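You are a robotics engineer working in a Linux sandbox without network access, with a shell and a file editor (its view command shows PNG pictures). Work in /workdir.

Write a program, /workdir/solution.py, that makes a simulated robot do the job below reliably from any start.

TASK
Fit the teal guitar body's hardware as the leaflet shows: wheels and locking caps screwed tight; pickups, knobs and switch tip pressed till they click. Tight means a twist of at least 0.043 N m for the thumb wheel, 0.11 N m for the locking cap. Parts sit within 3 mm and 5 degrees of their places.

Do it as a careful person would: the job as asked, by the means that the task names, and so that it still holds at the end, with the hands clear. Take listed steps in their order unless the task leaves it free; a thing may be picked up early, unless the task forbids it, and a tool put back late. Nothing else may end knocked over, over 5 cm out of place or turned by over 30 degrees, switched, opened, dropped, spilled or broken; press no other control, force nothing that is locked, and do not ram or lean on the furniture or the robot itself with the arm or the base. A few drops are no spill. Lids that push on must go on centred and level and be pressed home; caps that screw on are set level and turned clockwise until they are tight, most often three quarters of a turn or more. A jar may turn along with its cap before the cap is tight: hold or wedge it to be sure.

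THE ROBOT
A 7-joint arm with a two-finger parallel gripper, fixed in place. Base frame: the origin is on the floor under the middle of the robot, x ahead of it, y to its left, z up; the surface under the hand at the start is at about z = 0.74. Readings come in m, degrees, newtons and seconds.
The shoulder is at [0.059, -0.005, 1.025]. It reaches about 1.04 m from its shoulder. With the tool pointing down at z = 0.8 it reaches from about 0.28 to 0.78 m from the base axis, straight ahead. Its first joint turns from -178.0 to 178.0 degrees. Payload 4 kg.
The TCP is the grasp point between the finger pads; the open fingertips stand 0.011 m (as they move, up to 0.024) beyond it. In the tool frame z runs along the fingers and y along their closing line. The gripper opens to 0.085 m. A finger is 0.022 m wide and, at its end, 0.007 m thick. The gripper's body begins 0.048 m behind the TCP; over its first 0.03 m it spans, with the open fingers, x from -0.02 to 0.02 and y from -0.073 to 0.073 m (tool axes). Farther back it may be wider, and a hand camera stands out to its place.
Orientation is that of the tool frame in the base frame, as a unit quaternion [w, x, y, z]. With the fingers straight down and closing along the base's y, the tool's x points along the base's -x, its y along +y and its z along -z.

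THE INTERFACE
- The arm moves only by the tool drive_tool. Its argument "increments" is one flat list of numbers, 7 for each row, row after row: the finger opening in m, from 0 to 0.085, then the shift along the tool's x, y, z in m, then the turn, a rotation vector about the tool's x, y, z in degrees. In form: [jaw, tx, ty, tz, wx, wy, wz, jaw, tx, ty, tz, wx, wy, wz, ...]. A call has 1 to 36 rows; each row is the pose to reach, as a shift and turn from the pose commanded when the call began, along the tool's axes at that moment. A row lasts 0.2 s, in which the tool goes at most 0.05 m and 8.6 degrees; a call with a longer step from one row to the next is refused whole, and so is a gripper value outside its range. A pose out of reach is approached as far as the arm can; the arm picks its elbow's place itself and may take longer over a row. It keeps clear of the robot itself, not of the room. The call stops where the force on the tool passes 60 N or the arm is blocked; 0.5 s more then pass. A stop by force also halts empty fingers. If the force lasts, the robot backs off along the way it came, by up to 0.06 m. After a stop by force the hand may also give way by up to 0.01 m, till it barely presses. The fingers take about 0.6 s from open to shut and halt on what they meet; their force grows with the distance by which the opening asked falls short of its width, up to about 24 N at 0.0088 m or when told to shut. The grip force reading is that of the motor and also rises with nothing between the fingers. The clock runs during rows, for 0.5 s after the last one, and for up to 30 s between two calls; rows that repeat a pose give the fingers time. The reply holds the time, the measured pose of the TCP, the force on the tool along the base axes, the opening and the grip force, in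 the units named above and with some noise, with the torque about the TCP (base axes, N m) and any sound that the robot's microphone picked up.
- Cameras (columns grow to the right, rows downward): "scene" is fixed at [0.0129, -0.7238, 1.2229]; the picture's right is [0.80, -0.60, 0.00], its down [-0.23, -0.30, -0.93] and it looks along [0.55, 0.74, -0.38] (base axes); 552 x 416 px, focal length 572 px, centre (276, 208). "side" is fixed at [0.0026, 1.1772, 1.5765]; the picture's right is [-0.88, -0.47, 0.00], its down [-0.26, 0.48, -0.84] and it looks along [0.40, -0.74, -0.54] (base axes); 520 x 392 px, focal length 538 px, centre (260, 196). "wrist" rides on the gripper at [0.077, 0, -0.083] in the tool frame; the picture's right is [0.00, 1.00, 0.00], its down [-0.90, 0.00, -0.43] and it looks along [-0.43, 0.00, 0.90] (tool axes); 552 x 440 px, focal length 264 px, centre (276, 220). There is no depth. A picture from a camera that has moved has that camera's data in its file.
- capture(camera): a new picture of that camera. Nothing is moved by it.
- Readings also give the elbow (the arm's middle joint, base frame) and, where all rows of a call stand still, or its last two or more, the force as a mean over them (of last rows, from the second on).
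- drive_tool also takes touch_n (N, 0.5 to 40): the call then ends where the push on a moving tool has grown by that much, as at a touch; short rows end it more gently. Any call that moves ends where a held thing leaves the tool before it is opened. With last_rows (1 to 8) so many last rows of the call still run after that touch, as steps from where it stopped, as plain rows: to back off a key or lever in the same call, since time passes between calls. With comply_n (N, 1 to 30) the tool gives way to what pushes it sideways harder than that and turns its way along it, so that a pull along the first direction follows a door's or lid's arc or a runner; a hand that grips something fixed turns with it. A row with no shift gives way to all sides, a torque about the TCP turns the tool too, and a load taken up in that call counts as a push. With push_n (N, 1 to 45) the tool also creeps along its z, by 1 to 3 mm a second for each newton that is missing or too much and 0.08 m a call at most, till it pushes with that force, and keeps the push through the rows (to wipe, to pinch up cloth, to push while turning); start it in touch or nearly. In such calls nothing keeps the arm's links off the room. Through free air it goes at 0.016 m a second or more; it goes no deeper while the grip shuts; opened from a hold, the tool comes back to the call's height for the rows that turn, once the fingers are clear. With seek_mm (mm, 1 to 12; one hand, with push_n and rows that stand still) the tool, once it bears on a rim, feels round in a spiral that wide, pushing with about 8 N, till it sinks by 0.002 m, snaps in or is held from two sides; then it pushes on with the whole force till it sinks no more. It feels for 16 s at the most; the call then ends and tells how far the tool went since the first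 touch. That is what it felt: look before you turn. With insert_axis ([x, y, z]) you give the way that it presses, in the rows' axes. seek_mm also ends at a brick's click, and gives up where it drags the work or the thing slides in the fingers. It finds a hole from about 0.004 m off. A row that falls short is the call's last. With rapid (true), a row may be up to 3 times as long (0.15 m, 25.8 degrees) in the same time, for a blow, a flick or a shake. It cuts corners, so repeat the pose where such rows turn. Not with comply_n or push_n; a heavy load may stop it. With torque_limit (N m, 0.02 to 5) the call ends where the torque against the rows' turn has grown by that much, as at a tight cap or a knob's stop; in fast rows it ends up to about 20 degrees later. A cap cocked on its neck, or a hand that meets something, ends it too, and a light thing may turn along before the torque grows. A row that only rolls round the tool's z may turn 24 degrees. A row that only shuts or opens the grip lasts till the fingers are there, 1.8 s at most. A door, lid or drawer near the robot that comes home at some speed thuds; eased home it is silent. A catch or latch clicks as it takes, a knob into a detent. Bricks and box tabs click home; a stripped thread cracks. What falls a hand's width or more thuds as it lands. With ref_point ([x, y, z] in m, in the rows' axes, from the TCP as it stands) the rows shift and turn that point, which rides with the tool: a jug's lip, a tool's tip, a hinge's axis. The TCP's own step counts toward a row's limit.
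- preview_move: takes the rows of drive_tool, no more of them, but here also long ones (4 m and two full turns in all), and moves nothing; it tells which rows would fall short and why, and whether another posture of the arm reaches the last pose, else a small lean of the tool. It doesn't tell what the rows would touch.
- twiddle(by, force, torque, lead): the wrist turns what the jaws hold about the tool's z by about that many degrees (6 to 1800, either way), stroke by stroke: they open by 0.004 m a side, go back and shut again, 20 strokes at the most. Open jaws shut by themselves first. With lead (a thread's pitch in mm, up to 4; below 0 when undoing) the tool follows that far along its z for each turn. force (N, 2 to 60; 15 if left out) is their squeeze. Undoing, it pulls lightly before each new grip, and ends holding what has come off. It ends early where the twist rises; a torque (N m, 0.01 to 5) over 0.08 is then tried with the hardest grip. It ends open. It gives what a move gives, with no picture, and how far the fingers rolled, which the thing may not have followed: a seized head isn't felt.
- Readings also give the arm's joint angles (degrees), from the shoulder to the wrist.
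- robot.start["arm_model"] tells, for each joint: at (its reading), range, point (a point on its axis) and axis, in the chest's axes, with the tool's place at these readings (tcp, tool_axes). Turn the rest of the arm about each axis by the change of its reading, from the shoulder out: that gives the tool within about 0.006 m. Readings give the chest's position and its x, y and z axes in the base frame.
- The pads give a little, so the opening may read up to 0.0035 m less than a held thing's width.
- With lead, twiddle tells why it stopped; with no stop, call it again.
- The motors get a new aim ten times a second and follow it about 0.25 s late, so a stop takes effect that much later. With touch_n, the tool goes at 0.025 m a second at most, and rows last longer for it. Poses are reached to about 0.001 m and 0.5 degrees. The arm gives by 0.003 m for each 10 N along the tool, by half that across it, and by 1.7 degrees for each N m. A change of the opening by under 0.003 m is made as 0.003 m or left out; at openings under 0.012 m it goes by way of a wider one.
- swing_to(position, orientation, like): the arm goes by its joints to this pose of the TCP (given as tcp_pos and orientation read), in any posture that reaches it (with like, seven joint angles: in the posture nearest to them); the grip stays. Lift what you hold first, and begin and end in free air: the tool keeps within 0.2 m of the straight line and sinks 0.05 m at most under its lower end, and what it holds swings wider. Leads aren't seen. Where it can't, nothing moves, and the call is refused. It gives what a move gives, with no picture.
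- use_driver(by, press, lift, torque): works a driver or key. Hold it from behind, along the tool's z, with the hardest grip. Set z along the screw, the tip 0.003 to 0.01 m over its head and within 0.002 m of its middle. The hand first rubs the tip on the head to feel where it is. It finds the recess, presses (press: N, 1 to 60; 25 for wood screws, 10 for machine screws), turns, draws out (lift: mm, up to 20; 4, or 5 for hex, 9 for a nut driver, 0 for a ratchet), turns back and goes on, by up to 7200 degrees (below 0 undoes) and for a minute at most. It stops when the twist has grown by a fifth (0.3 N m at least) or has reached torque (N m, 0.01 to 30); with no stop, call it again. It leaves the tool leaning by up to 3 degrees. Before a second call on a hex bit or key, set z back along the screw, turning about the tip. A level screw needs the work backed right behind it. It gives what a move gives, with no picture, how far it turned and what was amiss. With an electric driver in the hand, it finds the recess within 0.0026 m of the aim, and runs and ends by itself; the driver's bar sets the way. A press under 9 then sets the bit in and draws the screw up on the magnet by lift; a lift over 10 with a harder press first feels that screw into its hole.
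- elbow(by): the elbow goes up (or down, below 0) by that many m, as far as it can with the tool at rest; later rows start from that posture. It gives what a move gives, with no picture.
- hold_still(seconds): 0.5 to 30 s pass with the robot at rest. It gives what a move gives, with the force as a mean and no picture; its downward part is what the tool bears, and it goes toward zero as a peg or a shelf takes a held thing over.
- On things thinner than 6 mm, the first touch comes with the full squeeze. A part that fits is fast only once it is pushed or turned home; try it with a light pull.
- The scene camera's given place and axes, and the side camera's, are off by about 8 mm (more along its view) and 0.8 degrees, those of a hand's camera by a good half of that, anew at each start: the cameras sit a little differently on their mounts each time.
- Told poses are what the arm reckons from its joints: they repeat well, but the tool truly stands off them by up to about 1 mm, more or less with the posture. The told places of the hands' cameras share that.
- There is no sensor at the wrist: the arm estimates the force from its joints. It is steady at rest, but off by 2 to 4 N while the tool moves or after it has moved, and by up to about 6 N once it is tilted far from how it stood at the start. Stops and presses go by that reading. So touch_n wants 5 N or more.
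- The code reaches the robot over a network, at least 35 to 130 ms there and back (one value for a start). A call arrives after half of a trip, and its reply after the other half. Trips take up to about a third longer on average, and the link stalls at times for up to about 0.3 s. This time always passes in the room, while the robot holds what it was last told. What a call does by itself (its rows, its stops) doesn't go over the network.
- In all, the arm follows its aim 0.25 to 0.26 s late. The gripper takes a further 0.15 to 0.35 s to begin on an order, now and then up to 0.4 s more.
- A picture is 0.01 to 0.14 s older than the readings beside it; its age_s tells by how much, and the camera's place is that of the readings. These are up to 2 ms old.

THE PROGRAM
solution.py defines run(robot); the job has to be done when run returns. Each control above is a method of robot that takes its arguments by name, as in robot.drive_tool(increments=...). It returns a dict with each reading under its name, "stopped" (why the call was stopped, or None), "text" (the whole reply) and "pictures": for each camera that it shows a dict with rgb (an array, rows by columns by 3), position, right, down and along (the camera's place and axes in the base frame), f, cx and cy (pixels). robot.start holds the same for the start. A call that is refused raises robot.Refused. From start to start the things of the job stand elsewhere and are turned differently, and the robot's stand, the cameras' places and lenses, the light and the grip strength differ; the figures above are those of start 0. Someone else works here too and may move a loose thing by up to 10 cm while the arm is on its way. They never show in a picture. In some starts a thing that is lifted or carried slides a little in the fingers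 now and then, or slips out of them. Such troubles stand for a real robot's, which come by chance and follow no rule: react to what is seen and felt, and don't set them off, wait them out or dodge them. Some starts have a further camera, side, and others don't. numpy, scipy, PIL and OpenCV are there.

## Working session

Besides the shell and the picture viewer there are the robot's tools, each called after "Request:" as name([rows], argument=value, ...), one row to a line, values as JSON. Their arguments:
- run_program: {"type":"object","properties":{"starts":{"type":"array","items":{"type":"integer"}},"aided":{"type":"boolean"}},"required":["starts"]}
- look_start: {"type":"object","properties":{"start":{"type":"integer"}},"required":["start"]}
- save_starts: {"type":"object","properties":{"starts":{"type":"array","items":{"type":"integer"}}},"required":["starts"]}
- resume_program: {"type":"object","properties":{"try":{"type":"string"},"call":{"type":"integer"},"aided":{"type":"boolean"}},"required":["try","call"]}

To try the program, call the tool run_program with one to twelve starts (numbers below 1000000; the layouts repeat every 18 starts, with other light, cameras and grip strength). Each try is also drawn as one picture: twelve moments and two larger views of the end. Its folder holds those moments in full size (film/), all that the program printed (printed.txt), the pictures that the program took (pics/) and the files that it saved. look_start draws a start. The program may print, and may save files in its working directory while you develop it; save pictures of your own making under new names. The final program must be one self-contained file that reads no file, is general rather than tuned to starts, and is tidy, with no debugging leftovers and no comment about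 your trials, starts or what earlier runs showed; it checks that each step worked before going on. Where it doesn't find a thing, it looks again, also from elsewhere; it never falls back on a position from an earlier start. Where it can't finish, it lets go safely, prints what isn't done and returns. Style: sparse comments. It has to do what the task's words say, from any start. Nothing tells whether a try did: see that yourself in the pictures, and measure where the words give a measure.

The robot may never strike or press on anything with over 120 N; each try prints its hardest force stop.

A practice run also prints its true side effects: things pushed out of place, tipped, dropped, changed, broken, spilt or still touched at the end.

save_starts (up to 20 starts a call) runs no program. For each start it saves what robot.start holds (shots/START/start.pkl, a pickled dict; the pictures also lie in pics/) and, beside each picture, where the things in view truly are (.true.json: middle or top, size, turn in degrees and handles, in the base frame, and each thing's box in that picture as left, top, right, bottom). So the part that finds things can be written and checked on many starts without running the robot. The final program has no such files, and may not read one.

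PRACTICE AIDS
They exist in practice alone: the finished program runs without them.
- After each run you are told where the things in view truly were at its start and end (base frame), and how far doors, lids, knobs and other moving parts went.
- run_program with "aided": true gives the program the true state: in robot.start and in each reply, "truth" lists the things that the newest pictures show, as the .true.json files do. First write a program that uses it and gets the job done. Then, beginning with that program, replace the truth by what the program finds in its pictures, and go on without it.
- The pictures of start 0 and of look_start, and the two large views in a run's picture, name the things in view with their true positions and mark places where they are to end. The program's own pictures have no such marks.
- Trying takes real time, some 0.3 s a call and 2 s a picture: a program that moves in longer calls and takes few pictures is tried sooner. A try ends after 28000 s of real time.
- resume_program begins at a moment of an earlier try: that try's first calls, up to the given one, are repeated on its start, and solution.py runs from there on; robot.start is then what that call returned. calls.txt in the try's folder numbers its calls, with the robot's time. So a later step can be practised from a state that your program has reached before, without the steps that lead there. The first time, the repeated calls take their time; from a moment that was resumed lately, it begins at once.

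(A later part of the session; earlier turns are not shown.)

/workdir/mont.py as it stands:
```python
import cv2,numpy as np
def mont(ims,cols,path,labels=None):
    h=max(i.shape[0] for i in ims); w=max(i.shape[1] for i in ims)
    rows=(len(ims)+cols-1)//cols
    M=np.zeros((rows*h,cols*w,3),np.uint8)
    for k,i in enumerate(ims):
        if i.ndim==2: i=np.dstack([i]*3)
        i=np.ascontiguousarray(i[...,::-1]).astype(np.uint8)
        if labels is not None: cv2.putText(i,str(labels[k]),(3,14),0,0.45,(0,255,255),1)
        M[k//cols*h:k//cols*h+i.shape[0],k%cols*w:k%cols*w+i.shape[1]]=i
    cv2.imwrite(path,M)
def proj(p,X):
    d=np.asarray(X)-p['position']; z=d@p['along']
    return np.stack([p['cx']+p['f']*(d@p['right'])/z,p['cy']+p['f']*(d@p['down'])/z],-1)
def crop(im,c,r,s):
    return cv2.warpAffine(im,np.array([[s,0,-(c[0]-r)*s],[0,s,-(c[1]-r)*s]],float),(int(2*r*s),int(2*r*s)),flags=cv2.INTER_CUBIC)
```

```bash
cd /workdir && cat src/c_table.py src/d_hand.py src/e_parts.py
```

```text
# ---------------------------------------------------------------- the table

BOARD = 9 * MM
# What stands up from the body: x, y, radius and height in mm.
STANDING = [(-48, 37, 5, 20), (-48, -37, 5, 20), (-96, 41, 8, 24), (-96, -41, 8, 24),
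            (-38, -90, 6, 11), (-70, -130, 6, 11), (-100, -87, 6, 11), (-134, -121, 6, 11),
            (*SWITCH, 7, 18)]


def disc(radius):
    size = 2 * int(round(radius / CELL)) + 1
    return cv2.getStructuringElement(cv2.MORPH_ELLIPSE, (size, size))


def grown(mask, radius):
    return cv2.dilate(mask.astype(np.uint8), disc(radius)) > 0


def opened(mask, radius):
    return grown(~grown(~mask, radius), radius)


def circle(radius, n=24):
    return radius * np.array([bearing(a)[:2] for a in np.arange(n) * 360 / n])


def read_map(grid, P):
    i = np.clip(np.round(to_cells(P)).astype(int), 0, np.array(grid.shape) - 1)
    return grid[i[..., 0], i[..., 1]]


def median_of(layers):
    """The median over layers in which NaN marks what was not seen."""
    layers = np.sort(layers, axis=0)
    n = np.isfinite(layers).sum(0, keepdims=True)
    middle = np.take_along_axis(layers, (n - 1) // 2, 0) + np.take_along_axis(layers, n // 2, 0)
    return np.nan_to_num(middle[0] / 2)


def mosaic(views):
    """The log colours of the table from above, with the pictures' exposures evened out."""
    layers = [from_above(view, TABLE + BOARD) for view in views]
    layers = np.array([np.where(valid[..., None], np.log(image + 2), np.nan) for image, valid in layers])
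    for _ in range(6):
        few = layers[:, ::8, ::8]
        layers -= np.nanmedian(few - median_of(few), axis=(1, 2), keepdims=True)
    return cv2.blur(median_of(layers), (3, 3))


def stroke(angle, length, thickness=1):
    half = int(length / 2 / CELL)
    end = np.round(half * bearing(angle)[1::-1]).astype(int)
    return cv2.line(np.zeros((2 * half + 1,) * 2, np.uint8), tuple(half - end), tuple(half + end), 1, thickness)


class Table:
    """A map of the bare table, the boards and the leaflet, and of what stands out from them."""

    def __init__(self, views, body):
        colour = mosaic(views)
        on_body = fill(np.zeros(colour.shape[:2], np.uint8), body.world(OUTLINE), 1) > 0
        colour -= self.lighting(colour, on_body)
        light, warmth = colour.mean(-1), colour[..., 0] - colour[..., 2]
        labels, _ = ndimage.label(opened((np.abs(warmth) < 0.1) & (np.abs(light) < 0.2), 0.006))
        self.bare = np.isin(labels, labels[grown(on_body, 0.08)]) & (labels > 0)
        hull = cv2.convexHull(GRID[self.bare].astype(np.float32))[:, 0]
        self.top = grown(fill(np.zeros(light.shape, np.uint8), hull, 1), 0.004)
        self.ground = np.full(light.shape, TABLE, np.float32)
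        self.clutter = (grown(on_body, 0.012) & grown(~on_body, 0.008) | grown(~self.top, 0.008)).astype(np.uint8)
        self.add_boards((warmth > 0.3) & (colour[..., 0] > -0.1) & ~grown(on_body, 0.005))
        self.add_leaflet(light, GRID[..., 0] > body.p[0] + 0.1)
        for x, y, radius, _ in STANDING:
            fill(self.clutter, body.at(x, y)[:2] + circle((radius + 9) * MM), 1)
        for cavity in (*CAVITIES, NECK_POCKET):
            self.clutter |= grown(fill(np.zeros_like(self.clutter), body.world(cavity), 1), 0.008)
        self.level = np.where(on_body, body.p[2] + 0.005, TABLE + 0.011)
        self.odd = self.oddness(views) * self.top

    @staticmethod
    def lighting(colour, on_body):
        """The bare table's colour as a smooth surface, grown outwards from around the body."""
        x, y = np.moveaxis(GRID - GRID[on_body].mean(0), -1, 0)
        terms = np.stack([x ** 0, x, y, x * x, x * y, y * y], -1).astype(np.float32)
        distance = cv2.distanceTransform((~on_body).astype(np.uint8), cv2.DIST_L2, 3) * CELL
        plain = (distance > 0.03) & (np.abs(colour[..., 0] - colour[..., 2]) < 0.2) & (colour[..., 1] > 1)
        smooth = np.median(colour[plain & (distance < 0.07) & (x > -0.1)], axis=0)
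        for reach in (0.1, 0.15, 0.2, 0.3, 0.4, 0.6):
            use = plain & (distance < reach) & (np.abs(colour - smooth).max(-1) < 0.13)
            A = terms[use][::7]
            smooth = terms @ np.linalg.solve(A.T @ A + np.diag([0, 1, 1, 1, 1, 1]), A.T @ colour[use][::7])
        return smooth

    def add_boards(self, wood):
        """Two boards hold hardware; any other wood belongs to another job."""
        def slab(angle, margin):
            corners = rectangle(0, 0, 270 + margin, 140 + margin) @ turn(UP, angle)[:2, :2].T / CELL + 130
            return cv2.fillPoly(np.zeros((261, 261), np.float32),
                                [np.round(16 * corners[:, ::-1]).astype(np.int32)], 1.0, shift=4)

        angles = range(-20, 21)
        scores = np.array([cv2.filter2D(wood.astype(np.float32), -1, 4 * slab(a, -1) - 3 * slab(a, 30),
                                        borderType=cv2.BORDER_CONSTANT) / slab(a, 0).sum() for a in angles])
        for _ in range(2):
            k, i, j = np.unravel_index(scores.argmax(), scores.shape)
            if scores[k, i, j] > 0.5:
                corners = GRID[i, j] + rectangle(0, 0, 270, 140) @ turn(UP, angles[k])[:2, :2].T
                fill(self.ground, corners, TABLE + BOARD)
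                for corner in corners:
                    fill(self.clutter, corner + circle(0.013), 1)
                scores[:, norm(GRID - GRID[i, j], axis=-1) < 0.14] = 0
        other = opened(~opened(~wood | (self.ground > TABLE + MM), 0.009), 0.035)
        self.ground[grown(other, 0.008)] = TABLE + BOARD
        self.clutter[grown(other, 0.018)] = 1

    def add_leaflet(self, light, beyond):
        """The leaflet leans back from a line that has bare table before it and paper behind."""
        foot = (np.roll(light, -4, 0) > np.roll(light, 7, 0) + 0.13) & np.roll(self.bare, 9, 0) & beyond
        foot = (foot & (np.roll(self.ground, -9, 0) <= TABLE + MM)).astype(np.float32)
        scores = {angle: cv2.filter2D(foot, -1, stroke(angle + 90, 0.42, 3).astype(np.float32),
                                      borderType=cv2.BORDER_CONSTANT) for angle in range(-40, 41, 2)}
        angle = max(scores, key=lambda a: scores[a].max())
        middle = GRID[scores[angle] > 0.97 * scores[angle].max()].mean(0)
        self.leaflet = (scores[angle].max() / stroke(angle + 90, 0.42, 3).sum(), middle, angle)
        depth, across, _ = np.moveaxis((GRID - middle) @ turn(UP, angle)[:2], -1, 0)
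        under = (np.abs(across) < 0.22) & (depth > -0.002) & (depth < 0.25)
        self.ground[under] = TABLE + np.clip(2 * depth[under] + 0.02, 0, 0.275)
        self.top &= ~((np.abs(across) < 0.225 + 0.4 * depth) & (depth > -0.008))

    def oddness(self, views):
        layers = []
        for view in views:
            plain = cv2.medianBlur(view.image.astype(np.uint8), 31).astype(np.float32)
            odd = np.minimum(np.abs(np.log((view.image + 20) / (plain + 20))).max(-1), 0.4)
            q = view.project(np.dstack([GRID, self.level]))
            layers.append(cv2.GaussianBlur(np.where(view.clear(q), view.sample(q, odd), np.nan), (9, 9), 2.2))
        odd = median_of(layers)
        lines = [cv2.morphologyEx(odd, cv2.MORPH_OPEN, stroke(angle + lean, 0.125))
                 for angle in (0, 90) for lean in range(-8, 9, 2)]
        return odd - 0.7 * np.max(lines, axis=0)

    def heights(self, body):
        """The height of everything but the hardware."""
        heights = fill(self.ground.copy(), body.world(OUTLINE), body.p[2])
        for cavity in (*CAVITIES, NECK_POCKET):
            fill(heights, body.world(cavity), body.p[2] - 0.018)
        for x, y, radius, height in STANDING:
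            fill(heights, body.at(x, y)[:2] + circle(radius * MM), body.p[2] + height * MM)
        return heights

    def blobs(self):
        """Places where a part may lie, the likeliest first."""
        peaks = (self.odd > 0.04) & (self.odd == cv2.dilate(self.odd, disc(0.015)))
        worth = (self.odd * np.where(self.clutter, 0.25, 1))[peaks]
        return np.dstack([GRID, self.level])[peaks][np.argsort(-worth)]
# ---------------------------------------------------------------- room for the hand

# A finger's thickness at distances behind its tip, in mm.
FINGER = np.array([(0, 7.5), (17, 7.5), (18, 14), (38, 22), (50, 33), (58, 45)])


def hand_points(jaw):
    """Points on the hand in the tool frame, and the clearance that each needs."""
    points, tip = [], tip_length(jaw) / MM
    for back in (0, 4, 8, 13, 18, 24, 31, 38, 44, 50, 58):
        thick = np.interp(back, *FINGER.T)
        for x in np.linspace(-11, 11, 9 if back < 18 else 5) * (1 if back < 38 else 1.3):
            for out in (0, thick / 2, thick):
                y = min(jaw / MM / 2 + out, 73)
                points += [(x, side * y, tip - back, 0.06 * back) for side in (-1, 1)]
    knuckle = 64 + 110 * jaw
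    points += [(x, y, z, 5) for x in (-20, 20) for y in np.linspace(-knuckle, knuckle, 9) for z in (-55, -78)]
    points += [(x, y, z, 6) for x, z in ((55, -70), (87, -77), (99, -96), (-48, -77)) for y in range(-48, 49, 16)]
    points += [(*circle(47, 12)[k], z, 8) for k in range(12) for z in (-110, -170, -230)]
    points = MM * np.array(points)
    return points[:, :3], points[:, 3]


def clearance(heights, p, R, hand):
    P = hand[0] @ R.T + p
    return float((P[:, 2] - read_map(heights, P) - hand[1]).min())


def sees(p, R, P):
    """How far off the picture's best part the points lie with the tool at a pose; below 1 is in view."""
    d = ((P - p) @ R - CAMERA) @ turn([0, 1, 0], -25.5)
    u, v = np.abs(d[:, 1] / d[:, 2]), -d[:, 0] / d[:, 2]
    below = np.where(u < 0.22, 0.5, 0.08 + np.maximum(u - 0.55, 0) * 0.6)
    return float(np.max([u / 0.95, -v / 0.75, (v + 0.3) / (below + 0.3)])) if d[:, 2].min() > 0 else 9.0


def viewpoints(target, heights, size=0.03, twist=0):
    """Up to four tool poses from which the camera sees a place from different sides."""
    hand, poses, facing = hand_points(0.085), [], azimuth(target)
    around = target + lifted(circle(size, 6))
    for side in (45, 135, 225, 315):
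        options = []
        for out, up, penalty in ((0.11, 0.16, 0), (0.07, 0.19, 1), (0.11, 0.24, 2), (0.15, 0.16, 3)):
            for swerve in (0, 25, -25, 50, -50):
                eye = target + out * bearing(facing + side + twist + swerve) + up * UP
                for yaw in (0, 40, -40, 80, -80):
                    for tilt in (0, 15, 30, 45):
                        p, R = camera_pose(eye, facing + yaw, tilt)
                        off = sees(p, R, around)
                        if off < 1:
                            options.append((penalty + abs(swerve) / 40 + abs(yaw) / 200 + off / 2, p, R))
        for _, p, R in sorted(options, key=lambda option: option[0]):
            if (posture(p, R) and p[2] > max(target[2], TABLE + BODY_HEIGHT) + 0.035
                    and clearance(heights, p, R, hand) > 0.025
                    and all(norm(p + R @ CAMERA - q - S @ CAMERA) > 0.05 for q, S in poses)):
                poses.append((p, R))
                break
    return poses
# ---------------------------------------------------------------- the hardware's shapes

def box(x, y, length, width):
    return rectangle(x, y, length, width) / MM


def bobbin(x, length, radius):
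    ring = circle(radius, 16) @ turn(UP, 11.25)[:2, :2].T
    return ring + np.column_stack([np.full(16, x), np.sign(ring[:, 1]) * (length / 2 - radius)])


SIGHTS = unit(np.random.default_rng(0).normal(size=(500, 3)))


def prism(outline, bottom, top, chamfer=0.0, axes=np.eye(3)):
    """A solid's edge points (place, tangent, the two faces' normals, 1 if only seen in silhouette)."""
    a = lifted(outline)
    b = np.roll(a, -1, 0)
    normals, edges = np.cross(unit(b - a), UP), []

    def steps(length):
        count = max(1, round(length / (3.5 if length < 20 else 7)))
        return (np.arange(count) + 0.5) / count

    for k, n in enumerate(normals):
        for t in steps(norm(b[k] - a[k])):
            for shift, face in ((bottom * UP, -UP), (top * UP - chamfer * n, UP)):
                edges.append((a[k] + t * (b[k] - a[k]) + shift, np.cross(UP, n), face, n, 0 * UP))
        for t in steps(top - bottom):
            smooth = n @ normals[k - 1] > 0.8
            edges.append((a[k] + (bottom + t * (top - bottom)) * UP, UP, normals[k - 1], n, smooth * UP))
    faces = np.vstack([normals, UP, -UP]) @ axes.T, np.r_[(a * normals).sum(1), top, -bottom]
    return np.array(edges) @ axes.T, faces, np.vstack([a + bottom * UP, a + top * UP]) @ axes.T


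def ring(centre, radius, facing):
    facing = np.array(facing, float)
    across = np.cross(facing, (0, 1, 0))
    spokes = circle(1, int(np.clip(3 * radius, 6, 16))) @ np.array([across, np.cross(facing, across)])
    return np.array([(centre + radius * n, np.cross(facing, n), facing, facing, 0 * UP) for n in spokes])


class Shape:
    """Prisms with rings marked on them, given in mm from the underside and kept in m from the middle."""

    def __init__(self, prisms, rings, width, painted=1, either_way_up=False):
        edges, self.solids, corners = zip(*prisms)
        self.width, self.round, self.either_way_up = width * MM, len(prisms) == 1, either_way_up
        self.painted = sum(map(len, edges[:painted]))
        P, self.T, self.A, self.B, smooth = np.moveaxis(np.vstack([*edges, *rings]), 1, 0)
        self.smooth = smooth.any(1)
        self.covered = np.array([self.blocked(P, d) & (not self.round) for d in SIGHTS])
        corners = MM * np.vstack(corners)
        self.height = corners[:, 2].max()
        self.P = MM * P - self.height / 2 * UP
        self.hull = corners[ConvexHull(corners).vertices] - self.height / 2 * UP
        self.reach = norm(self.hull, axis=1).max()

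    def blocked(self, P, direction):
        hit = np.zeros(len(P), bool)
        for normals, offsets in self.solids:
            rate = normals @ direction
            t = (offsets - 0.3 - P @ normals.T) / rate
            hit |= np.maximum(t[:, rate < 0].max(1), 0) < t[:, rate > 0].min(1)
        return hit

    def visible(self, p, R, eye):
        """The edge points that show from a place, and how well each can be expected to show."""
        eye = (eye - p) @ R
        a, b = ((eye - self.P) * self.A).sum(1), ((eye - self.P) * self.B).sum(1)
        shown = np.where(self.smooth, a * b < 0, np.maximum(a, b) > 0.12 * norm(eye))
        shown &= ~self.covered[(SIGHTS @ eye).argmax()]
        lit = np.maximum((a > 0) * (self.A @ R[2]), (b > 0) * (self.B @ R[2]))
        return np.flatnonzero(shown), np.where(lit[shown] > 0.4, 1.0, 0.4)

    def attitudes(self, like=None):
        """Ways to lie on a level surface or, given a rough attitude, also to lean on something."""
        if self.round:
            return [turn(UP, yaw) @ turn([0, 1, 0], tilt) for tilt in range(0, 181, 18)
                    for yaw in np.linspace(0, 360, 1 + int(22 * np.sin(np.radians(tilt))), endpoint=False)]
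        rolls = (0, 90, 180, 270)
        yaws, poses = range(0, 180, 6), [(roll, 0) for roll in rolls]
        if like is not None:
            yaws = heading(like[:, 1]) - 90 + np.arange(-16, 17, 4)
            poses += [(roll + lean, 0) for roll in rolls for lean in (-20, 20, 45)]
            poses += [(roll, pitch) for roll in rolls for pitch in (-10, 10)]
            poses += [(roll, pitch) for roll in (0, 180) for pitch in (-30, -20, 20, 30)]
            poses += [(roll, pitch) for roll in (-15, 15) for pitch in (-10, 10)]
        return [turn(UP, yaw) @ turn([1, 0, 0], pitch) @ turn([0, 1, 0], roll)
                for roll, pitch in poses for yaw in yaws]


def turned_part(radius, height, chamfer, rings, **more):
    rings = [ring(z * UP, r, UP if z else -UP) for z, r in rings]
    return Shape([prism(circle(radius), 0, height, chamfer)], rings, 2 * radius, **more)


def bar(prisms, rings, width, span, height, bore, **more):
    for y in (-span / 2, span / 2):
        prisms = [*prisms, prism(circle(width / 2, 16) + (0, y), 0, height)]
        rings = [*rings, ring((0, y, 0), bore, -UP), ring((0, y, height), bore, UP)]
    return Shape(prisms, rings, width, **more)


def beam(width, height, length, bevel):
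    x, z = width / 2, height / 2
    half = np.array([(x - bevel, -z), (x, bevel - z), (x, z - bevel), (x - bevel, z)])
    return prism(np.vstack([half, -half]) + (0, z), -length / 2, length / 2, axes=turn([1, 0, 0], 90).round())


STRINGS = 10.4 * (np.arange(6) - 2.5)
WHEEL = turned_part(10.3, 8, 0.1, [(0, 2.5), (8, 2.5)], either_way_up=True)
CAP = turned_part(8.8, 14, 0.8, [(0, 3.3)])
KNOB = turned_part(12.3, 14, 0.75, [(0, 3.3), (14.4, 7)])
TIP = turned_part(5.9, 17, 0.8, [(0, 2.3)])
BRIDGE = bar([prism(box(0, 0, 13.8, 64.5), 0, 8.6, 0.3)] + [prism(box(0, y, 5.5, 8.1), 8.6, 12.7) for y in STRINGS],
             [], 13.7, 74, 8.9, 2.6)
TAILPIECE = bar([beam(17.8, 12, 68, 2)], [ring((9 * x, y, 6), 1.2, (x, 0, 0)) for x in (-1, 1) for y in STRINGS],
                17.6, 82, 11.9, 3.2, either_way_up=True)
PICKUP = Shape([prism(box(0, 0, 44, 88), 19, 21.5), prism(bobbin(-9, 68, 8.8), 21.5, 30.2),
                prism(bobbin(9, 68, 8.8), 21.5, 30.2), prism(box(0, 0, 37, 69), 0, 19)],
               [ring((x, y, 30.3), 2.2, UP) for x in (-9, 9) for y in STRINGS], 35.7, painted=3)

# Ranges of warmth (log of red over blue) and of lightness against the surroundings.
BRASS, CHROME = ((0.5, 9), (0.3, 9)), ((-0.3, 0.5), (0.35, 9))
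BLACK, CREAM = ((-0.4, 0.5), (0, 0.72)), ((0, 0.65), (0.78, 9))
KINDS = {"thumb wheel": (WHEEL, BRASS, 2), "saddle bridge": (BRIDGE, CHROME, 1),
         "stop tailpiece": (TAILPIECE, CHROME, 1), "locking cap": (CAP, CHROME, 2),
         "black pickup": (PICKUP, BLACK, 1), "cream pickup": (PICKUP, CREAM, 1),
         "volume knob": (KNOB, BRASS, 2), "tone knob": (KNOB, BLACK, 2), "switch tip": (TIP, CREAM, 1)}


class Part:
    def __init__(self, kind, p, R, score=1.0):
        self.kind, self.shape, self.score = kind, KINDS[kind][0], score
        self.place(p, R)

    def place(self, p, R):
        self.p, self.R = p, R * (-1, 1, -1) if self.shape.either_way_up and R[2, 2] < 0 else R

    @property
    def tilt(self):
        return angle_between(self.R[:, 2], UP)

    def corners(self):
        return self.shape.hull @ self.R.T + self.p

    def distance(self, point):
        """How far a point lies outside the part's outline, seen from above."""
        outline = cv2.convexHull((self.corners()[:, :2] / MM).astype(np.float32))
        return -MM * cv2.pointPolygonTest(outline, (point[0] / MM, point[1] / MM), True)

    def stamp(self, heights):
        corners = self.corners()
        shape = fill(np.zeros_like(heights), corners[ConvexHull(corners[:, :2]).vertices], corners[:, 2].max())
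        np.maximum(heights, shape, out=heights)
```

```bash
cd /workdir && cat src/f_match.py src/g_work.py build.py dev.py
```

```text
# ---------------------------------------------------------------- finding a shape in pictures

def contrast(difference, profile):
    return norm(difference / (profile.mean(1, keepdims=True) + 25), axis=-1)


def outline_in(view, shape, p, R, reach, hidden=None):
    """The shape's edge points in a view: which, their weights, and where the picture has edges there."""
    k, weight = shape.visible(p, R, view.eye)
    P = shape.P[k] @ R.T + p
    q, n = view.normals(P, shape.T[k] @ R.T)
    use = ~hidden(view, P) if hidden else view.clear(q)
    k, weight, q, n = k[use], weight[use], q[use], n[use]
    if not len(k):
        return k, weight, q, n, weight, weight
    return (k, weight, q, n, *view.edges(q, n, reach, contrast))


def refine(views, shape, p, R, reaches=(4, 3, 2, 1.5), stiffness=(200,) * 3 + (3,) * 3, hidden=None):
    """Draws a pose onto the pictures' edges; the stiffness, along the part's axes, holds it back."""
    p0, R0 = p, R
    for reach in reaches:
        seen = [outline_in(view, shape, p, R, reach, hidden) for view in views]

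        def residuals(x):
            S, out = spin(R0 @ x[3:]) @ R, []
            for view, (k, weight, q, n, offset, strength) in zip(views, seen):
                off = ((view.project(shape.P[k] @ S.T + p + R0 @ x[:3]) - q) * n).sum(1) - offset
                out.append(off * np.sqrt(weight * np.clip(strength / 0.25 - 0.1, 0, 1)))
            return np.concatenate(out)

        prior = np.r_[(p0 - p) @ R0, rotvec(R0 @ R.T) @ R0]
        x, _ = solve(residuals, prior, np.array(stiffness, float), 5, reach / 3)
        p, R = p + R0 @ x[:3], spin(R0 @ x[3:]) @ R
    return p, R


def evidence(views, shape, p, R, hidden=None):
    """How much of the shape's edges the pictures show (0 to 1), and of how many."""
    found = total = 0.0
    for view in views:
        _, weight, _, _, offset, strength = outline_in(view, shape, p, R, 1.5, hidden)
        found += weight @ (np.clip(strength / 0.12 - 0.25, 0, 1) * np.exp(-(offset / 1.1) ** 2))
        total += weight.sum()
    return found / max(total, 12 * len(views) + 8), total


class Patch:
    """Edge maps of the pictures, laid on a level plane around a place."""
    STEP, HALF, BINS = 1.3 * MM, 100, 8

    def __init__(self, views, target, ground):
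        self.views, self.ground = views, ground
        self.middle = np.r_[target[:2], ground + 0.015]
        s = self.STEP * np.arange(-self.HALF, self.HALF + 0.1, 0.5)
        plane = self.middle + np.stack([*np.meshgrid(s, s, indexing="ij"), np.zeros((len(s),) * 2)], -1)
        self.maps = []
        for view in views:
            q = view.project(plane)
            gx, gy = np.gradient(cv2.GaussianBlur(np.log(view.sample(q) + 25), (0, 0), 0.8), axis=(0, 1))
            xx, yy, xy = (gx * gx).sum(-1), (gy * gy).sum(-1), (gx * gy).sum(-1)
            size, angle = np.sqrt(xx + yy), np.arctan2(2 * xy, xx - yy) / 2
            size = size / (size + 0.06) * np.minimum(size / (1.6 * cv2.blur(size, (9, 9)) + 0.01), 1)
            maps = np.array([cv2.GaussianBlur(cv2.dilate(size * np.cos(angle - a) ** 8, np.ones((3, 3))), (0, 0), 1.3)
                             for a in np.arange(self.BINS) * np.pi / self.BINS], np.float32)
            self.maps.append(np.where(view.clear(q), maps - 0.5 * maps.mean(0), 0.08)[:, ::2, ::2].copy())

    def scan(self, shape, poses, radius, count):
        """The best few of some poses, each shifted to where it fits best."""
        r, pad = int(radius / self.STEP), 7
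        windows = [sliding_window_view(m, (2 * (r + pad) + 1,) * 2, (1, 2)) for m in self.maps]
        lifts, found = MM * np.arange(-9, 10, 3), []
        for p, R in poses:
            score, total = np.zeros((len(lifts), 2 * r + 1, 2 * r + 1), np.float32), 0
            for view, window in zip(self.views, windows):
                k, weight = (a[::1 + len(shape.P) // 300] for a in shape.visible(p, R, view.eye))
                ray, T = shape.P[k] @ R.T + p - view.eye, shape.T[k] @ R.T
                flat = view.eye + ray * (self.middle[2] - view.eye[2]) / ray[:, 2:] - self.middle
                i, j = np.round(flat[:, :2] / self.STEP).astype(int).T + self.HALF - r - pad
                T = T - ray * T[:, 2:] / ray[:, 2:]
                b = np.round(np.arctan2(T[:, 0], -T[:, 1]) / np.pi * self.BINS).astype(int) % self.BINS
                edge = window.shape[1] - 1
                votes = np.tensordot(weight.astype(np.float32), window[b, i.clip(0, edge), j.clip(0, edge)], 1)
                total += weight.sum()
                slope = (p - view.eye)[:2] / (view.eye - p)[2] / self.STEP
                for n, (i, j) in enumerate(pad + np.round(lifts[:, None] * slope).astype(int).clip(-pad, pad)):
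                    score[n] += votes[i:i + 2 * r + 1, j:j + 2 * r + 1]
            n, i, j = np.unravel_index(score.argmax(), score.shape)
            found.append((score.max() / total ** 0.75, p + ((i - r) * self.STEP, (j - r) * self.STEP, lifts[n]), R))
        best = []
        for _, p, R in sorted(found, key=lambda f: -f[0]):
            if len(best) < count and all(norm(p - q) > 0.008 or R[:, 2] @ S[:, 2] < 0.93 for q, S in best):
                best.append((p, R))
        return best

    def search(self, shape):
        """Likely poses of a shape that covers the place."""
        resting = [(np.r_[self.middle[:2], self.ground - (shape.hull @ R[2]).min()], R) for R in shape.attitudes()]
        poses = self.scan(shape, resting, 0.9 * shape.reach + 0.008, 5)
        if not shape.round:
            rough = poses[:1] + [(p, R) for p, R in poses if norm(p - poses[0][0]) > 0.015][:1]
            poses = [pose for p, R in rough
                     for pose in self.scan(shape, [(p, S) for S in shape.attitudes(R)], 0.012, 4)]
        poses = [refine(self.views, shape, p, R) for p, R in poses]
        return poses + [refine(self.views, shape, p, R * (-1, 1, -1), (2, 1.5)) for p, R in poses[:2]]


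def has_colour(views, shape, p, R, colour):
    tones = []
    for view in views:
        k, eye = shape.visible(p, R, view.eye)[0], unit((view.eye - p) @ R)
        k = k[(k < shape.painted) & ~shape.smooth[k]]
        P = np.vstack([(shape.P[k] - 0.002 * other[k])[(face[k] @ eye > 0.3) & (face[k] @ R[2] > 0.4)]
                       for face, other in ((shape.A, shape.B), (shape.B, shape.A))])
        q = view.project(P @ R.T + p)
        if view.clear(q).any():
            rgb = view.sample(q[view.clear(q)]) + 3
            around = np.median(view.sample(view.project(p + lifted(circle(shape.reach + 0.015)))).max(1))
            tones.append(np.median([np.log(rgb[:, 0] / rgb[:, 2]), rgb.max(1) / around], axis=1))
    return bool(tones) and all(low < v < high for v, (low, high) in zip(np.median(tones, axis=0), colour))


def bore_shows(views, shape, p, R):
    """How much darker the middle of the underside is than its rim, or None if it is not in sight."""
    middle, seen = p - shape.height / 2 * R[:, 2], []
    for view in views:
        facing = -unit(view.eye - middle) @ R[:, 2]
        if facing > 0.25 and view.clear(view.project(middle)):
            inner, outer = (view.sample(view.project(middle + lifted(circle(r, 12)) @ R.T)).sum(1) + 15
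                            for r in (0.0008, 0.37 * shape.width))
            seen.append((facing, 1 - inner.mean() / np.median(outer)))
    return np.average([s[1] for s in seen], weights=[s[0] ** 2 for s in seen]) if seen else None


def recognise(views, target, heights, kinds, known):
    """The parts of the given kinds that lie at a place, apart from those known already."""
    patch, options = Patch(views, target, float(read_map(heights, target))), []
    floor, roof = cv2.erode(heights, disc(0.0045)), cv2.dilate(heights, disc(0.0045))
    for shape in {KINDS[kind][0] for kind in kinds}:
        for p, R in patch.search(shape):
            share, total = evidence(views, shape, p, R)
            corners = shape.hull @ R.T + p
            if (corners[:, 2] - read_map(floor, corners)).min() < -0.004:
                continue
            share -= 0.12 * ((corners[:, 2] - read_map(roof, corners)).min() > 0.004)
            options += [((share - 0.3) * total, Part(kind, p, R, share)) for kind in kinds
                        if KINDS[kind][0] is shape and share > 0.5 and has_colour(views, shape, p, R, KINDS[kind][1])]
    found = []
    for _, part in sorted(options, key=lambda option: -option[0]):
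        if all(other.distance(part.p) > 0.002 and part.distance(other.p) > 0.002 for other in known + found):
            found.append(part)
    for part in found:
        if part.shape in (CAP, TIP):
            flipped = part.R * (-1, 1, -1)
            ends = [bore_shows(views, part.shape, part.p, R) for R in (part.R, flipped)]
            ends = [0.2 if end is None else end for end in ends]
            part.ends = ends
            if ends[1] > ends[0]:
                part.place(*refine(views, part.shape, part.p, flipped, (2, 1.5)))
    return found
# ---------------------------------------------------------------- looking and travelling

class Bench:
    """What is known of the work place, and how to get about in it."""

    def __init__(self, robot):
        self.robot, self.arm = robot, Arm(robot)
        self.mount = np.zeros(6)
        self.body = self.table = None
        self.parts = []
        self.held = None

    def heights(self, without=None):
        heights = self.table.heights(self.body)
        for part in self.parts:
            if part is not without and part is not self.held and part.p is not None:
                part.stamp(heights)
        return heights

    def hand(self):
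        points, margins = hand_points(max(self.arm.jaw, self.arm.width))
        if self.held:
            load = self.held.kind.hull @ self.grasp[1].T + self.grasp[0]
            return np.vstack([points, load]), np.r_[margins, np.zeros(len(load))]
        return points, margins

    def travel(self, p, R):
        """Goes to a pose: straight up, across over everything, and straight down."""
        arm, hand = self.arm, self.hand()
        heights = np.maximum(self.heights(), TABLE + 0.055)
        a, A = arm.aim_p, arm.aim_R
        bearings = np.linspace(azimuth(a), azimuth(p), 2 + int(abs(azimuth(a) - azimuth(p)) / 35))
        radii = np.linspace(norm((a - SHOULDER)[:2]), norm((p - SHOULDER)[:2]), len(bearings))
        routes = []
        for z in (0.83, 0.85, 0.87, 0.9, 0.95, 1.0):
            ends = [(np.r_[q[:2], max(q[2], z)], S) for q, S in ((a, A), (p, R))]
            for limit in (None, 0.6, 0.45):
                via = [(np.r_[(SHOULDER + bearing(b) * np.clip(r, 0.36, limit or 0.7))[:2], z], tool_axes(b))
                       for b, r in zip(bearings, radii)]
                routes.append([ends[0], *(via if limit else via[1:-1]), ends[1]])

        def room(route):
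            poses = [route[0]] + arm.path(route[1:], 0.02, start=route[0])
            return min(clearance(heights, q, S, hand) - (0 if posture(q, S) else 0.011) for q, S in poses)

        route = next((r for r in routes if room(r) > 0.012), None) or max(routes, key=room)
        goals = [(a, A), *route, (p, R)]
        arm.drive(arm.path([g for f, g in zip(goals, goals[1:]) if f[1] is not g[1] or norm(f[0] - g[0]) > 1e-4]
                           or [(p, R)]))

    def shot(self):
        self.arm.move()
        return View(self.arm.picture(), self.mount)

    def survey(self, shift=0.0):
        arm, views = self.arm, []
        arm.move(np.r_[arm.aim_p[:2], max(arm.aim_p[2], 1.0)], jaw=0.085)
        start = np.clip(azimuth(arm.p), -50, 50)
        arm.swing(SHOULDER + 0.38 * bearing(start), tool_axes(start))
        for k, (radius, tilt) in enumerate(((0.38, 10), (0.53, 20), (0.66, 33))):
            for side in np.linspace(-55, 55, 6) * (-1) ** k * -np.sign(start or 1) + shift:
                arm.move(*camera_pose(SHOULDER + radius * bearing(side) + 0.085 * UP, side, tilt))
                views.append(self.shot())
        arm.move(SHOULDER + 0.45 * bearing(side), tool_axes(side))
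        return views

    def map_table(self, shift=0.0):
        views = self.survey(shift)
        body = find_body(views)
        if body is None or body.fit(views, (12, 8, 5, 3, 2), self.mount.copy()) < 0.5:
            raise Trouble("the guitar body was not found")
        self.body, self.table = body, Table(views, body)

    def calibrate(self):
        """Measures the body and the camera's mount together, from all round."""
        middle, views = self.body.p - (0.02, 0, 0), []
        heights, hand = self.heights(), hand_points(0.085)
        for yaw, tilt, z in ((-115, 0, 0.18), (-90, 30, 0.12), (-40, 0, 0.18), (0, 0, 0.08),
                             (40, 0, 0.18), (90, 30, 0.12), (115, 0, 0.18)):
            p, R = middle + z * UP, tool_axes(azimuth(middle) + yaw, tilt)
            if posture(p, R) and clearance(heights, p, R, hand) > 0.015:
                self.travel(p, R)
                views.append(self.shot())
        if self.body.fit(views, (12, 8, 5, 3, 2, 2), self.mount) < 0.6:
            raise Trouble("the guitar body could not be measured")

    def close_ups(self, target, size=0.03, twist=0):
        poses = viewpoints(target, self.heights(), size, twist)
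        poses.sort(key=lambda pose: wrap(heading(pose[1][:, 0]) - azimuth(target)))
        if wrap(heading(self.arm.R[:, 0]) - azimuth(self.arm.p)) > 0:
            poses.reverse()
        self.arm.jaw, views = 0.085, []
        for p, R in poses:
            self.travel(p, R)
            views.append(self.shot())
        return views
import sys
open('solution.py','w').write('\n\n'.join(open(f).read() for f in sys.argv[1:]))
import pickle,glob,time,sys
from mont import mont,crop
exec('\n\n'.join(open(f).read() for f in sorted(glob.glob('/workdir/src/*.py'))))
def data(s): return pickle.load(open(glob.glob(f'/workdir/runs/00[56]_start{s}/data.pkl')[0],'rb'))
```

```bash
cd /workdir && cat t_mech.py t_collect.py t3.py t4.py t6.py mont.py showp.py; ls runs runs/008_start11 runs/009_start19
```

```text
import pickle
LOG=open('log.txt','w')
def log(*a): print(*a,file=LOG,flush=True)
class M:
    def __init__(s,robot):
        s.robot=robot; s.arm=arm=Arm(robot); s.T=robot.start['truth']; s.n=0
        b=s.th('guitar body')[0]; c=np.array(b['centre']); s.mount=np.zeros(6)
        arm.swing(np.array([0.42,np.clip(arm.p[1],-.25,.25),1.06]),tool_axes(azimuth(arm.p)))
        vs=[]
        for yaw,tilt,z in ((-115,0,.96),(-40,0,.96),(40,0,.96),(115,0,.96),(90,30,.90),(-90,30,.90),(0,0,.86)):
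            arm.move(np.array([c[0]-.02,c[1],z]),tool_axes(yaw+azimuth(c),tilt)); arm.move(); vs.append(View(arm.picture(),s.mount))
        R=turn(UP,b['yaw']); s.body=Body(c-R@(MM*np.array([2.4,-1.8,-9])),R); log(s.body.fit(vs,(12,8,5,3,2,2),s.mount),s.mount,s.body.p)
    def th(s,n): return [t for t in s.T if t['name']==n]
    def rep(s,n,ref=None):
        a=s.arm; d=a.reply; ref=s.ref if ref is None else ref
        extra=[l for l in d['text'].split('\n') if l.split(':')[0] not in ('time','tcp_pos','orientation','wrist_force','moment','grip_width','grip_force','joint angles','elbow','chest position','chest axes',"joints allow a turn about the tool's z of",'truth')]
        log(n,d['time'],((a.p-ref)*1e3).round(1),round(heading(a.R[:,0])),d['wrist_force'],d['moment'][2],d['grip_width'],d['grip_force'],extra)
    def pic(s,name,cam='wrist'):
        d=s.robot.capture(camera=cam); d['pose']=(s.arm.p,s.arm.R); d['mount']=s.mount; d['body']=(s.body.p,s.body.R); pickle.dump(d,open(f'p{s.n:02d}_{name}.pkl','wb')); s.n+=1
        return View(d['pictures'][cam],s.mount) if cam=='wrist' else None
    def over(s,p,R,jaw=None):
        a=s.arm; a.move([a.aim_p[0],a.aim_p[1],max(CRUISE,a.aim_p[2])]); a.move([p[0],p[1],max(CRUISE,p[2])],R,jaw); a.move(p)
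    def pick(s,t,w,yaw,low,double=True,jaw=0.0):
        a=s.arm; c=np.array(t['centre']); z=t['foot_top_z'][0]+low+tip_length(w); p=np.array([c[0],c[1],z]); s.ref=p; log('---',t['name'])
        if double:
            s.over(p+UP*.03,tool_axes(yaw+90 if yaw<azimuth(p) else yaw-90),w+.012); a.move(p,step=.01); a.grip(w-.002); s.rep('centre'); a.grip(w+.012); a.move(p+UP*.02); a.move(R=tool_axes(yaw))
        else: s.over(p+UP*.03,tool_axes(yaw),w+.012)
        a.move(p,step=.01); a.grip(jaw); s.rep('grip'); s.off=a.p-np.array([c[0],c[1],t['foot_top_z'][0]]); s.offR=a.R; a.move(p+UP*.05); s.rep('lift'); s.pic('held')
    def aim(s,uv,h,yaw):
        a=s.arm; t=s.body.at(*uv); R=tool_axes(yaw)
        s.over(t+UP*(h+s.off[2]+.012),R); a.move(); v=s.pic('over'); f=s.body.fit([v],(6,3,2,2)); log('local',round(f,2),((s.body.at(*uv)-t)*1e3).round(2))
        s.ref=s.body.at(*uv)+UP*s.off[2]; return s.ref,R
    def down(s,p,top,low):
        a=s.arm
        for dx,dy in ((0,0),(1,0),(-1,0),(0,1),(0,-1),(1.3,1.3),(-1.3,-1.3),(1.3,-1.3),(-1.3,1.3)):
            q=p+MM*np.array([dx,dy,0])
            a.move(q+UP*(top+.003)); a.move(q+UP*(low-.002),step=.002,touch_n=5); s.rep(f'touch {dx} {dy}')
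            if a.p[2]-p[2]<top-.003: break
            a.move(a.aim_p+UP*.003)
        s.pic('touch')
    def screw(s,tq):
        a=s.arm
        for k in range(4):
            a.read(s.robot.twiddle(by=1200,force=15,torque=tq,lead=0.8)); s.rep('twiddle')
            if 'twist' in a.reply['text'] and 'rose' in a.reply['text']: break
        s.pic('done'); a.move(a.p+UP*.03,jaw=.04)
    def press(s,w):
        a=s.arm
        for f in (10,18,26,34):
            a.drive([(a.aim_p,a.aim_R)]*5,push_n=f); s.rep(f'push {f}')
            if 'click' in a.reply['text']: break
        s.pic('pressed'); a.grip(w+.01); s.rep('open'); a.move(a.p+UP*.03); s.pic('after')
def run(robot):
    m=M(robot); a=m.arm
    by=heading(m.body.R[:,0])
    for t,uv in zip(m.th('thumb wheel'),((-48,37),(-48,-37))):
        m.pick(t,.020,azimuth(t['centre']),.0012)
        p,R=m.aim(uv,.021,0); m.down(p,.020,.004); m.screw(.06)
    for name,w,uv,top,low in (('saddle bridge',.014,(-48,0),.020,.010),('stop tailpiece',.018,(-96,0),.024,.004)):
        t=m.th(name)[0]; az=azimuth(t['centre'])
        m.pick(t,w,az+wrap(t['yaw']+90-az,180),.003,False)
        p,R=m.aim(uv,top,wrap(by+90,180)); m.down(p,top,low); a.grip(w+.008); a.move(a.p+UP*.03); m.pic('after')
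    for t,uv in zip(m.th('locking cap'),((-96,41),(-96,-41))):
        m.pick(t,.018,azimuth(t['centre']),.003)
        p,R=m.aim(uv,.024,0); m.down(p,.024,.016); m.screw(.15)
    for t,uv in zip(m.th('guitar pickup')[::-1],((0,0),(92,0))):
        az=azimuth(t['centre'])
        m.pick(t,.036,az+wrap(t['yaw']+90-az,180),.024,False)
        p,R=m.aim(uv,.0,wrap(by+90,180)); m.down(p,.0,-.02); m.press(.036)
    for t,uv in zip(m.th('volume knob')[:1]+m.th('tone knob'),((-38,-90),(-100,-87),(-134,-121))):
        m.pick(t,.025,azimuth(t['centre']),.003)
        p,R=m.aim(uv,.011,0); m.down(p,.0105,.0); m.press(.025)
    t=m.th('switch tip')[0]
    m.pick(t,.012,azimuth(t['centre']),.003)
    p,R=m.aim((154,84),.018,0); m.down(p,.018,.004); m.press(.012)
    a.move(a.p+UP*.1); m.pic('end')
import pickle
LOG=open('log.txt','w')
def log(*a): print(*a,file=LOG,flush=True)
NAMES=('thumb wheel','locking cap','saddle bridge','stop tailpiece','guitar pickup','volume knob','tone knob','switch tip')
class Spy:
    def __init__(s,r): s.r=r; s.start=r.start; s.pics=[]; s.truth=r.start['truth']; s.T={}
    def __getattr__(s,n):
        def f(**k):
            d=getattr(s.r,n)(**k)
            if 'truth' in d: s.truth=d['truth']
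            if n=='capture':
                s.pics.append(dict(d['pictures']['wrist'],truth=d['truth']))
                for t in d['truth']: s.T[(t['name'],tuple(t['centre']))]=t
            elif d['stopped'] or 'heard' in d['text']: log('  EVENT',n,d['time'],d['tcp_pos'],d['stopped'],[l for l in d['text'].split('\n') if 'heard' in l])
            return d
        return f
def run(robot):
    spy=Spy(robot); b=Bench(spy); a=b.arm; D={}
    def take(): p=spy.pics; spy.pics=[]; return p
    b.map_table(); D['survey']=take(); b.calibrate(); D['cal']=take(); D['mount']=b.mount; D['body']=(b.body.p,b.body.R)
    parts=sorted([t for t in spy.T.values() if t['name'] in NAMES],key=lambda t:azimuth(t['centre'])); D['truth']=list(spy.T.values()); D['looks']=[]; D['held']=[]
    B=b.table.blobs(); false=[p for p in B if all(norm(p[:2]-t['centre'][:2])>max(t['size'])/2+.015 for t in parts)]
    for t in parts:
        k=np.argmin(norm(B[:30,:2]-t['centre'][:2],axis=1)); p=B[k] if norm(B[k,:2]-t['centre'][:2])<.05 else np.array(t['centre'])
        b.close_ups(p); D['looks'].append((t,p,take())); log(t['name'],len(D['looks'][-1][2]),a.reply['time'],a.reply['joint angles'])
    for p in false[:3]+false[8:20:6]:
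        b.close_ups(p); D['looks'].append((None,p,take()))
    pickle.dump(D,open('data.pkl','wb'))
    for t in parts:
        c=np.array(t['centre']); az=azimuth(c); w=t['size'][0]; low=.002
        if t['tilt']>1 or norm(c[:2])>.72 or (c[0]>.62 and abs(c[1])<.28): continue
        if 'pickup' in t['name']: w,low=.036,.024
        yaw=az+wrap(t['yaw']+90-az,180) if t['size'][1]>.05 else az
        R=tool_axes(yaw); p=np.r_[c[:2],t['foot_top_z'][0]+low+tip_length(w)]
        a.jaw=w+.012; b.travel(p+UP*.04,R); b.shot()
        now=min([u for u in spy.truth if u['name']==t['name']] or [None],key=lambda u:u and norm(c-u['centre']))
        if now is None or norm(c-now['centre'])>.003: log('MOVED',t['name'],c,now); take(); continue
        a.move(p,step=.01,touch_n=8)
        if a.stopped: a.move(p+UP*.05); take(); continue
        a.grip(0); rec=[]
        def note(n):
            b.shot(); u=min([u for u in spy.truth if u['name']==t['name']] or [None],key=lambda u:u and norm(a.p-u['centre']))
            rec.append((n,a.p,a.R,a.width,u,take()[-1])); return (n,a.width,u and ((u['centre']-a.p)@a.R*1e3).round().tolist(),u and u['tilt'])
        o=[note('grip')]; a.move(np.r_[p[:2],.87]); o.append(note('lift'))
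        if a.width>.004:
            a.move(np.r_[b.body.p[:2],.87],tool_axes(0))
            if not a.stopped: o.append(note('over')); a.move(np.r_[p[:2],.87],R)
            o.append(note('back'))
        if a.width>.004: a.move(p+UP*.015); a.move(p-UP*.001,step=.003,touch_n=5)
        a.grip(w+.012); a.move(np.r_[a.p[:2],.87]); log(t['name'],o); D['held'].append((t,rec))
    pickle.dump(D,open('data.pkl','wb'))
from dev import *
def D(s): return pickle.load(open(glob.glob(f'runs/0*_start{s}/data.pkl')[-1],'rb'))
if __name__=='__main__':
    ims=[];L=[]
    for s,name,k in ((21,'thumb wheel',0),(18,'locking cap',0),(19,'locking cap',0),(22,'locking cap',1),(18,'volume knob',0),(18,'tone knob',1),(18,'switch tip',0),(20,'switch tip',0),(21,'switch tip',0),(23,'switch tip',0)):
        d=D(s); t,p,pics=[l for l in d['looks'] if l[0] and l[0]['name']==name][k]
        for pic in pics:
            v=View(pic,d['mount']); ims.append((255*(crop(pic['rgb'],v.project(np.array(t['centre'])),25,4)/255)**.75)); L.append(f"{s} {t['tilt']}")
    mont(ims,8,'v/a.png',L)
from t3 import *
SH={'thumb wheel':WHEEL,'locking cap':CAP,'saddle bridge':BRIDGE,'stop tailpiece':TAILPIECE,'guitar pickup':PICKUP,'volume knob':KNOB,'tone knob':KNOB,'switch tip':TIP}
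def draw(v,sh,p,R,r,s,hidden=None,g=.7):
    c=v.project(p); im=np.ascontiguousarray((255*(np.clip(crop(v.image,c,r,s),0,255)/255)**g).astype(np.uint8))
    k,w,q,n,off,st=outline_in(v,sh,p,R,1.5,hidden)
    for a,o,t in zip((q-c+r)*s,off,st): cv2.circle(im,tuple((a*8).astype(int)),8,(0,255,0) if abs(o)<.8 and t>.08 else (255,0,0),-1,shift=3)
    return im
if __name__=='__main__':
    out=[]
    for s in range(18,24):
        d=D(s); o=[]
        for t,p0,pics in d['looks']:
            if not t: continue
            vs=[View(q,d['mount']) for q in pics]; sh=SH[t['name']]; t0=time.time(); P=Patch(vs,p0,TABLE)
            H=[refine(vs,sh,*h) for lean in (0,1) for h in P.search(sh,lean,3)]
            E=[evidence(vs,sh,*h) for h in H]; k=np.argmax([(e-.3)*n for e,n in E]); p,R=H[k]
            tt=min([u for q in pics for u in q['truth'] if u['name']==t['name']],key=lambda u:norm(p0-u['centre']))
            err=(p-tt['centre'])*1e3; tilt=angle_between(R[:,2],UP); out.append((s,t['name'],tt,p,R))
            bad=norm(err)>3 or abs(tilt-tt['tilt'])>4
            o.append(f"{t['name'].split()[-1][:4]} {E[k][0]:.2f}"+(f" BAD{err.round(1)} {tilt:.0f}/{tt['tilt']}" if bad else f" {norm(err):.1f}"))
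        print(s,'; '.join(o),round(time.time()-t0,1),flush=True)
    pickle.dump(out,open('fits.pkl','wb'))
from t4 import *
cv2.setNumThreads(1)
for s in map(int,sys.argv[1:]):
    d=D(s); body=Body(*d['body']); H=Table([View(q,d['mount']) for q in d['survey']],body).heights(body); parts=[t for t in d['truth'] if t['name'] in SH]; o=[]; t0=time.time()
    for i,(t,p0,pics) in enumerate(d['looks']):
        if len(pics)<2: continue
        vs=[View(q,d['mount']) for q in pics]; hit=False
        for f in recognise(vs,p0,H,list(KINDS),[]):
            near=[u for u in parts if u['name'].split()[-1]==f.kind.split()[-1] and ('pickup' in f.kind or u['name']==f.kind) and norm(f.p-u['centre'])<.005]
            if not near: o.append(f"FALSE({i}:{t and t['name'][-4:]}) {f.kind} {f.score:.2f} T{f.tilt:.0f}"); continue
            u=near[0]; tt=min(u['tilt'],180-u['tilt']) if f.shape.either_way_up else u['tilt']
            if t and u['centre']==t['centre']:
                hit=True; o.append(f"{f.kind[:4]} {f.score:.2f}"+(f" TILT {f.tilt:.0f}/{tt}" if abs(f.tilt-tt)>3 else '')+(f" e{np.sort(f.ends).round(1)}" if hasattr(f,'ends') and abs(f.ends[0]-f.ends[1])<.15 or f.kind=='switch tip' else ''))
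        if t and not hit: o.append(f"MISS({i}) {t['name']}")
    print(s,'; '.join(o),round(time.time()-t0),flush=True)
import cv2,numpy as np
def mont(ims,cols,path,labels=None):
    h=max(i.shape[0] for i in ims); w=max(i.shape[1] for i in ims)
    rows=(len(ims)+cols-1)//cols
    M=np.zeros((rows*h,cols*w,3),np.uint8)
    for k,i in enumerate(ims):
        if i.ndim==2: i=np.dstack([i]*3)
        i=np.ascontiguousarray(i[...,::-1]).astype(np.uint8)
        if labels is not None: cv2.putText(i,str(labels[k]),(3,14),0,0.45,(0,255,255),1)
        M[k//cols*h:k//cols*h+i.shape[0],k%cols*w:k%cols*w+i.shape[1]]=i
    cv2.imwrite(path,M)
def proj(p,X):
    d=np.asarray(X)-p['position']; z=d@p['along']
    return np.stack([p['cx']+p['f']*(d@p['right'])/z,p['cy']+p['f']*(d@p['down'])/z],-1)
def crop(im,c,r,s):
    return cv2.warpAffine(im,np.array([[s,0,-(c[0]-r)*s],[0,s,-(c[1]-r)*s]],float),(int(2*r*s),int(2*r*s)),flags=cv2.INTER_CUBIC)
import sys,glob,pickle
from mont import *
fs=sorted(glob.glob(sys.argv[1]+'/p[0-9]*.pkl'))
if len(sys.argv)>2: fs=fs[int(sys.argv[2]):int(sys.argv[3])]
ims=[]
for f in fs:
    p=list(pickle.load(open(f,'rb'))['pictures'].values())[0]['rgb']
    ims.append(cv2.resize((255*(p[130:360,140:412]/255)**.7).astype(np.uint8),None,fx=1.1,fy=1.1,interpolation=cv2.INTER_CUBIC))
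mont(ims,6,'v/a.png',[f.split('/')[-1][:-4] for f in fs])
runs:
002_start5
003_start5
004_start5
005_start0
005_start1
005_start2
005_start3
005_start4
005_start5
006_start10
006_start11
006_start12
006_start13
006_start14
006_start15
006_start16
006_start17
006_start6
006_start7
006_start8
006_start9
007_start11
008_start11
009_start18
009_start19
009_start20
009_start21
009_start22
009_start23
010_start28
010_start30
010_start31
010_start34

runs/008_start11:
calls.txt
film
film.png
log.txt
p00_held.pkl
p01_over.pkl
p02_touch.pkl
p03_done.pkl
p04_held.pkl
p05_over.pkl
p06_touch.pkl
p07_done.pkl
p08_held.pkl
p09_over.pkl
p10_touch.pkl
p11_after.pkl
p12_held.pkl
p13_over.pkl
p14_touch.pkl
p15_after.pkl
p16_held.pkl
p17_over.pkl
p18_touch.pkl
p19_done.pkl
p20_held.pkl
p21_over.pkl
p22_touch.pkl
p23_done.pkl
p24_held.pkl
p25_over.pkl
p26_touch.pkl
p27_pressed.pkl
p28_after.pkl
p29_held.pkl
p30_over.pkl
p31_touch.pkl
p32_pressed.pkl
p33_after.pkl
p34_held.pkl
p35_over.pkl
p36_touch.pkl
p37_pressed.pkl
p38_after.pkl
p39_held.pkl
p40_over.pkl
p41_touch.pkl
p42_pressed.pkl
p43_after.pkl
p44_held.pkl
p45_over.pkl
p46_touch.pkl
p47_pressed.pkl
p48_after.pkl
p49_held.pkl
p50_over.pkl
p51_touch.pkl
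p52_pressed.pkl
p53_after.pkl
p54_end.pkl
pics
printed.txt
solution.py

runs/009_start19:
calls.txt
data.pkl
film
film.png
log.txt
pics
printed.txt
solution.py
```

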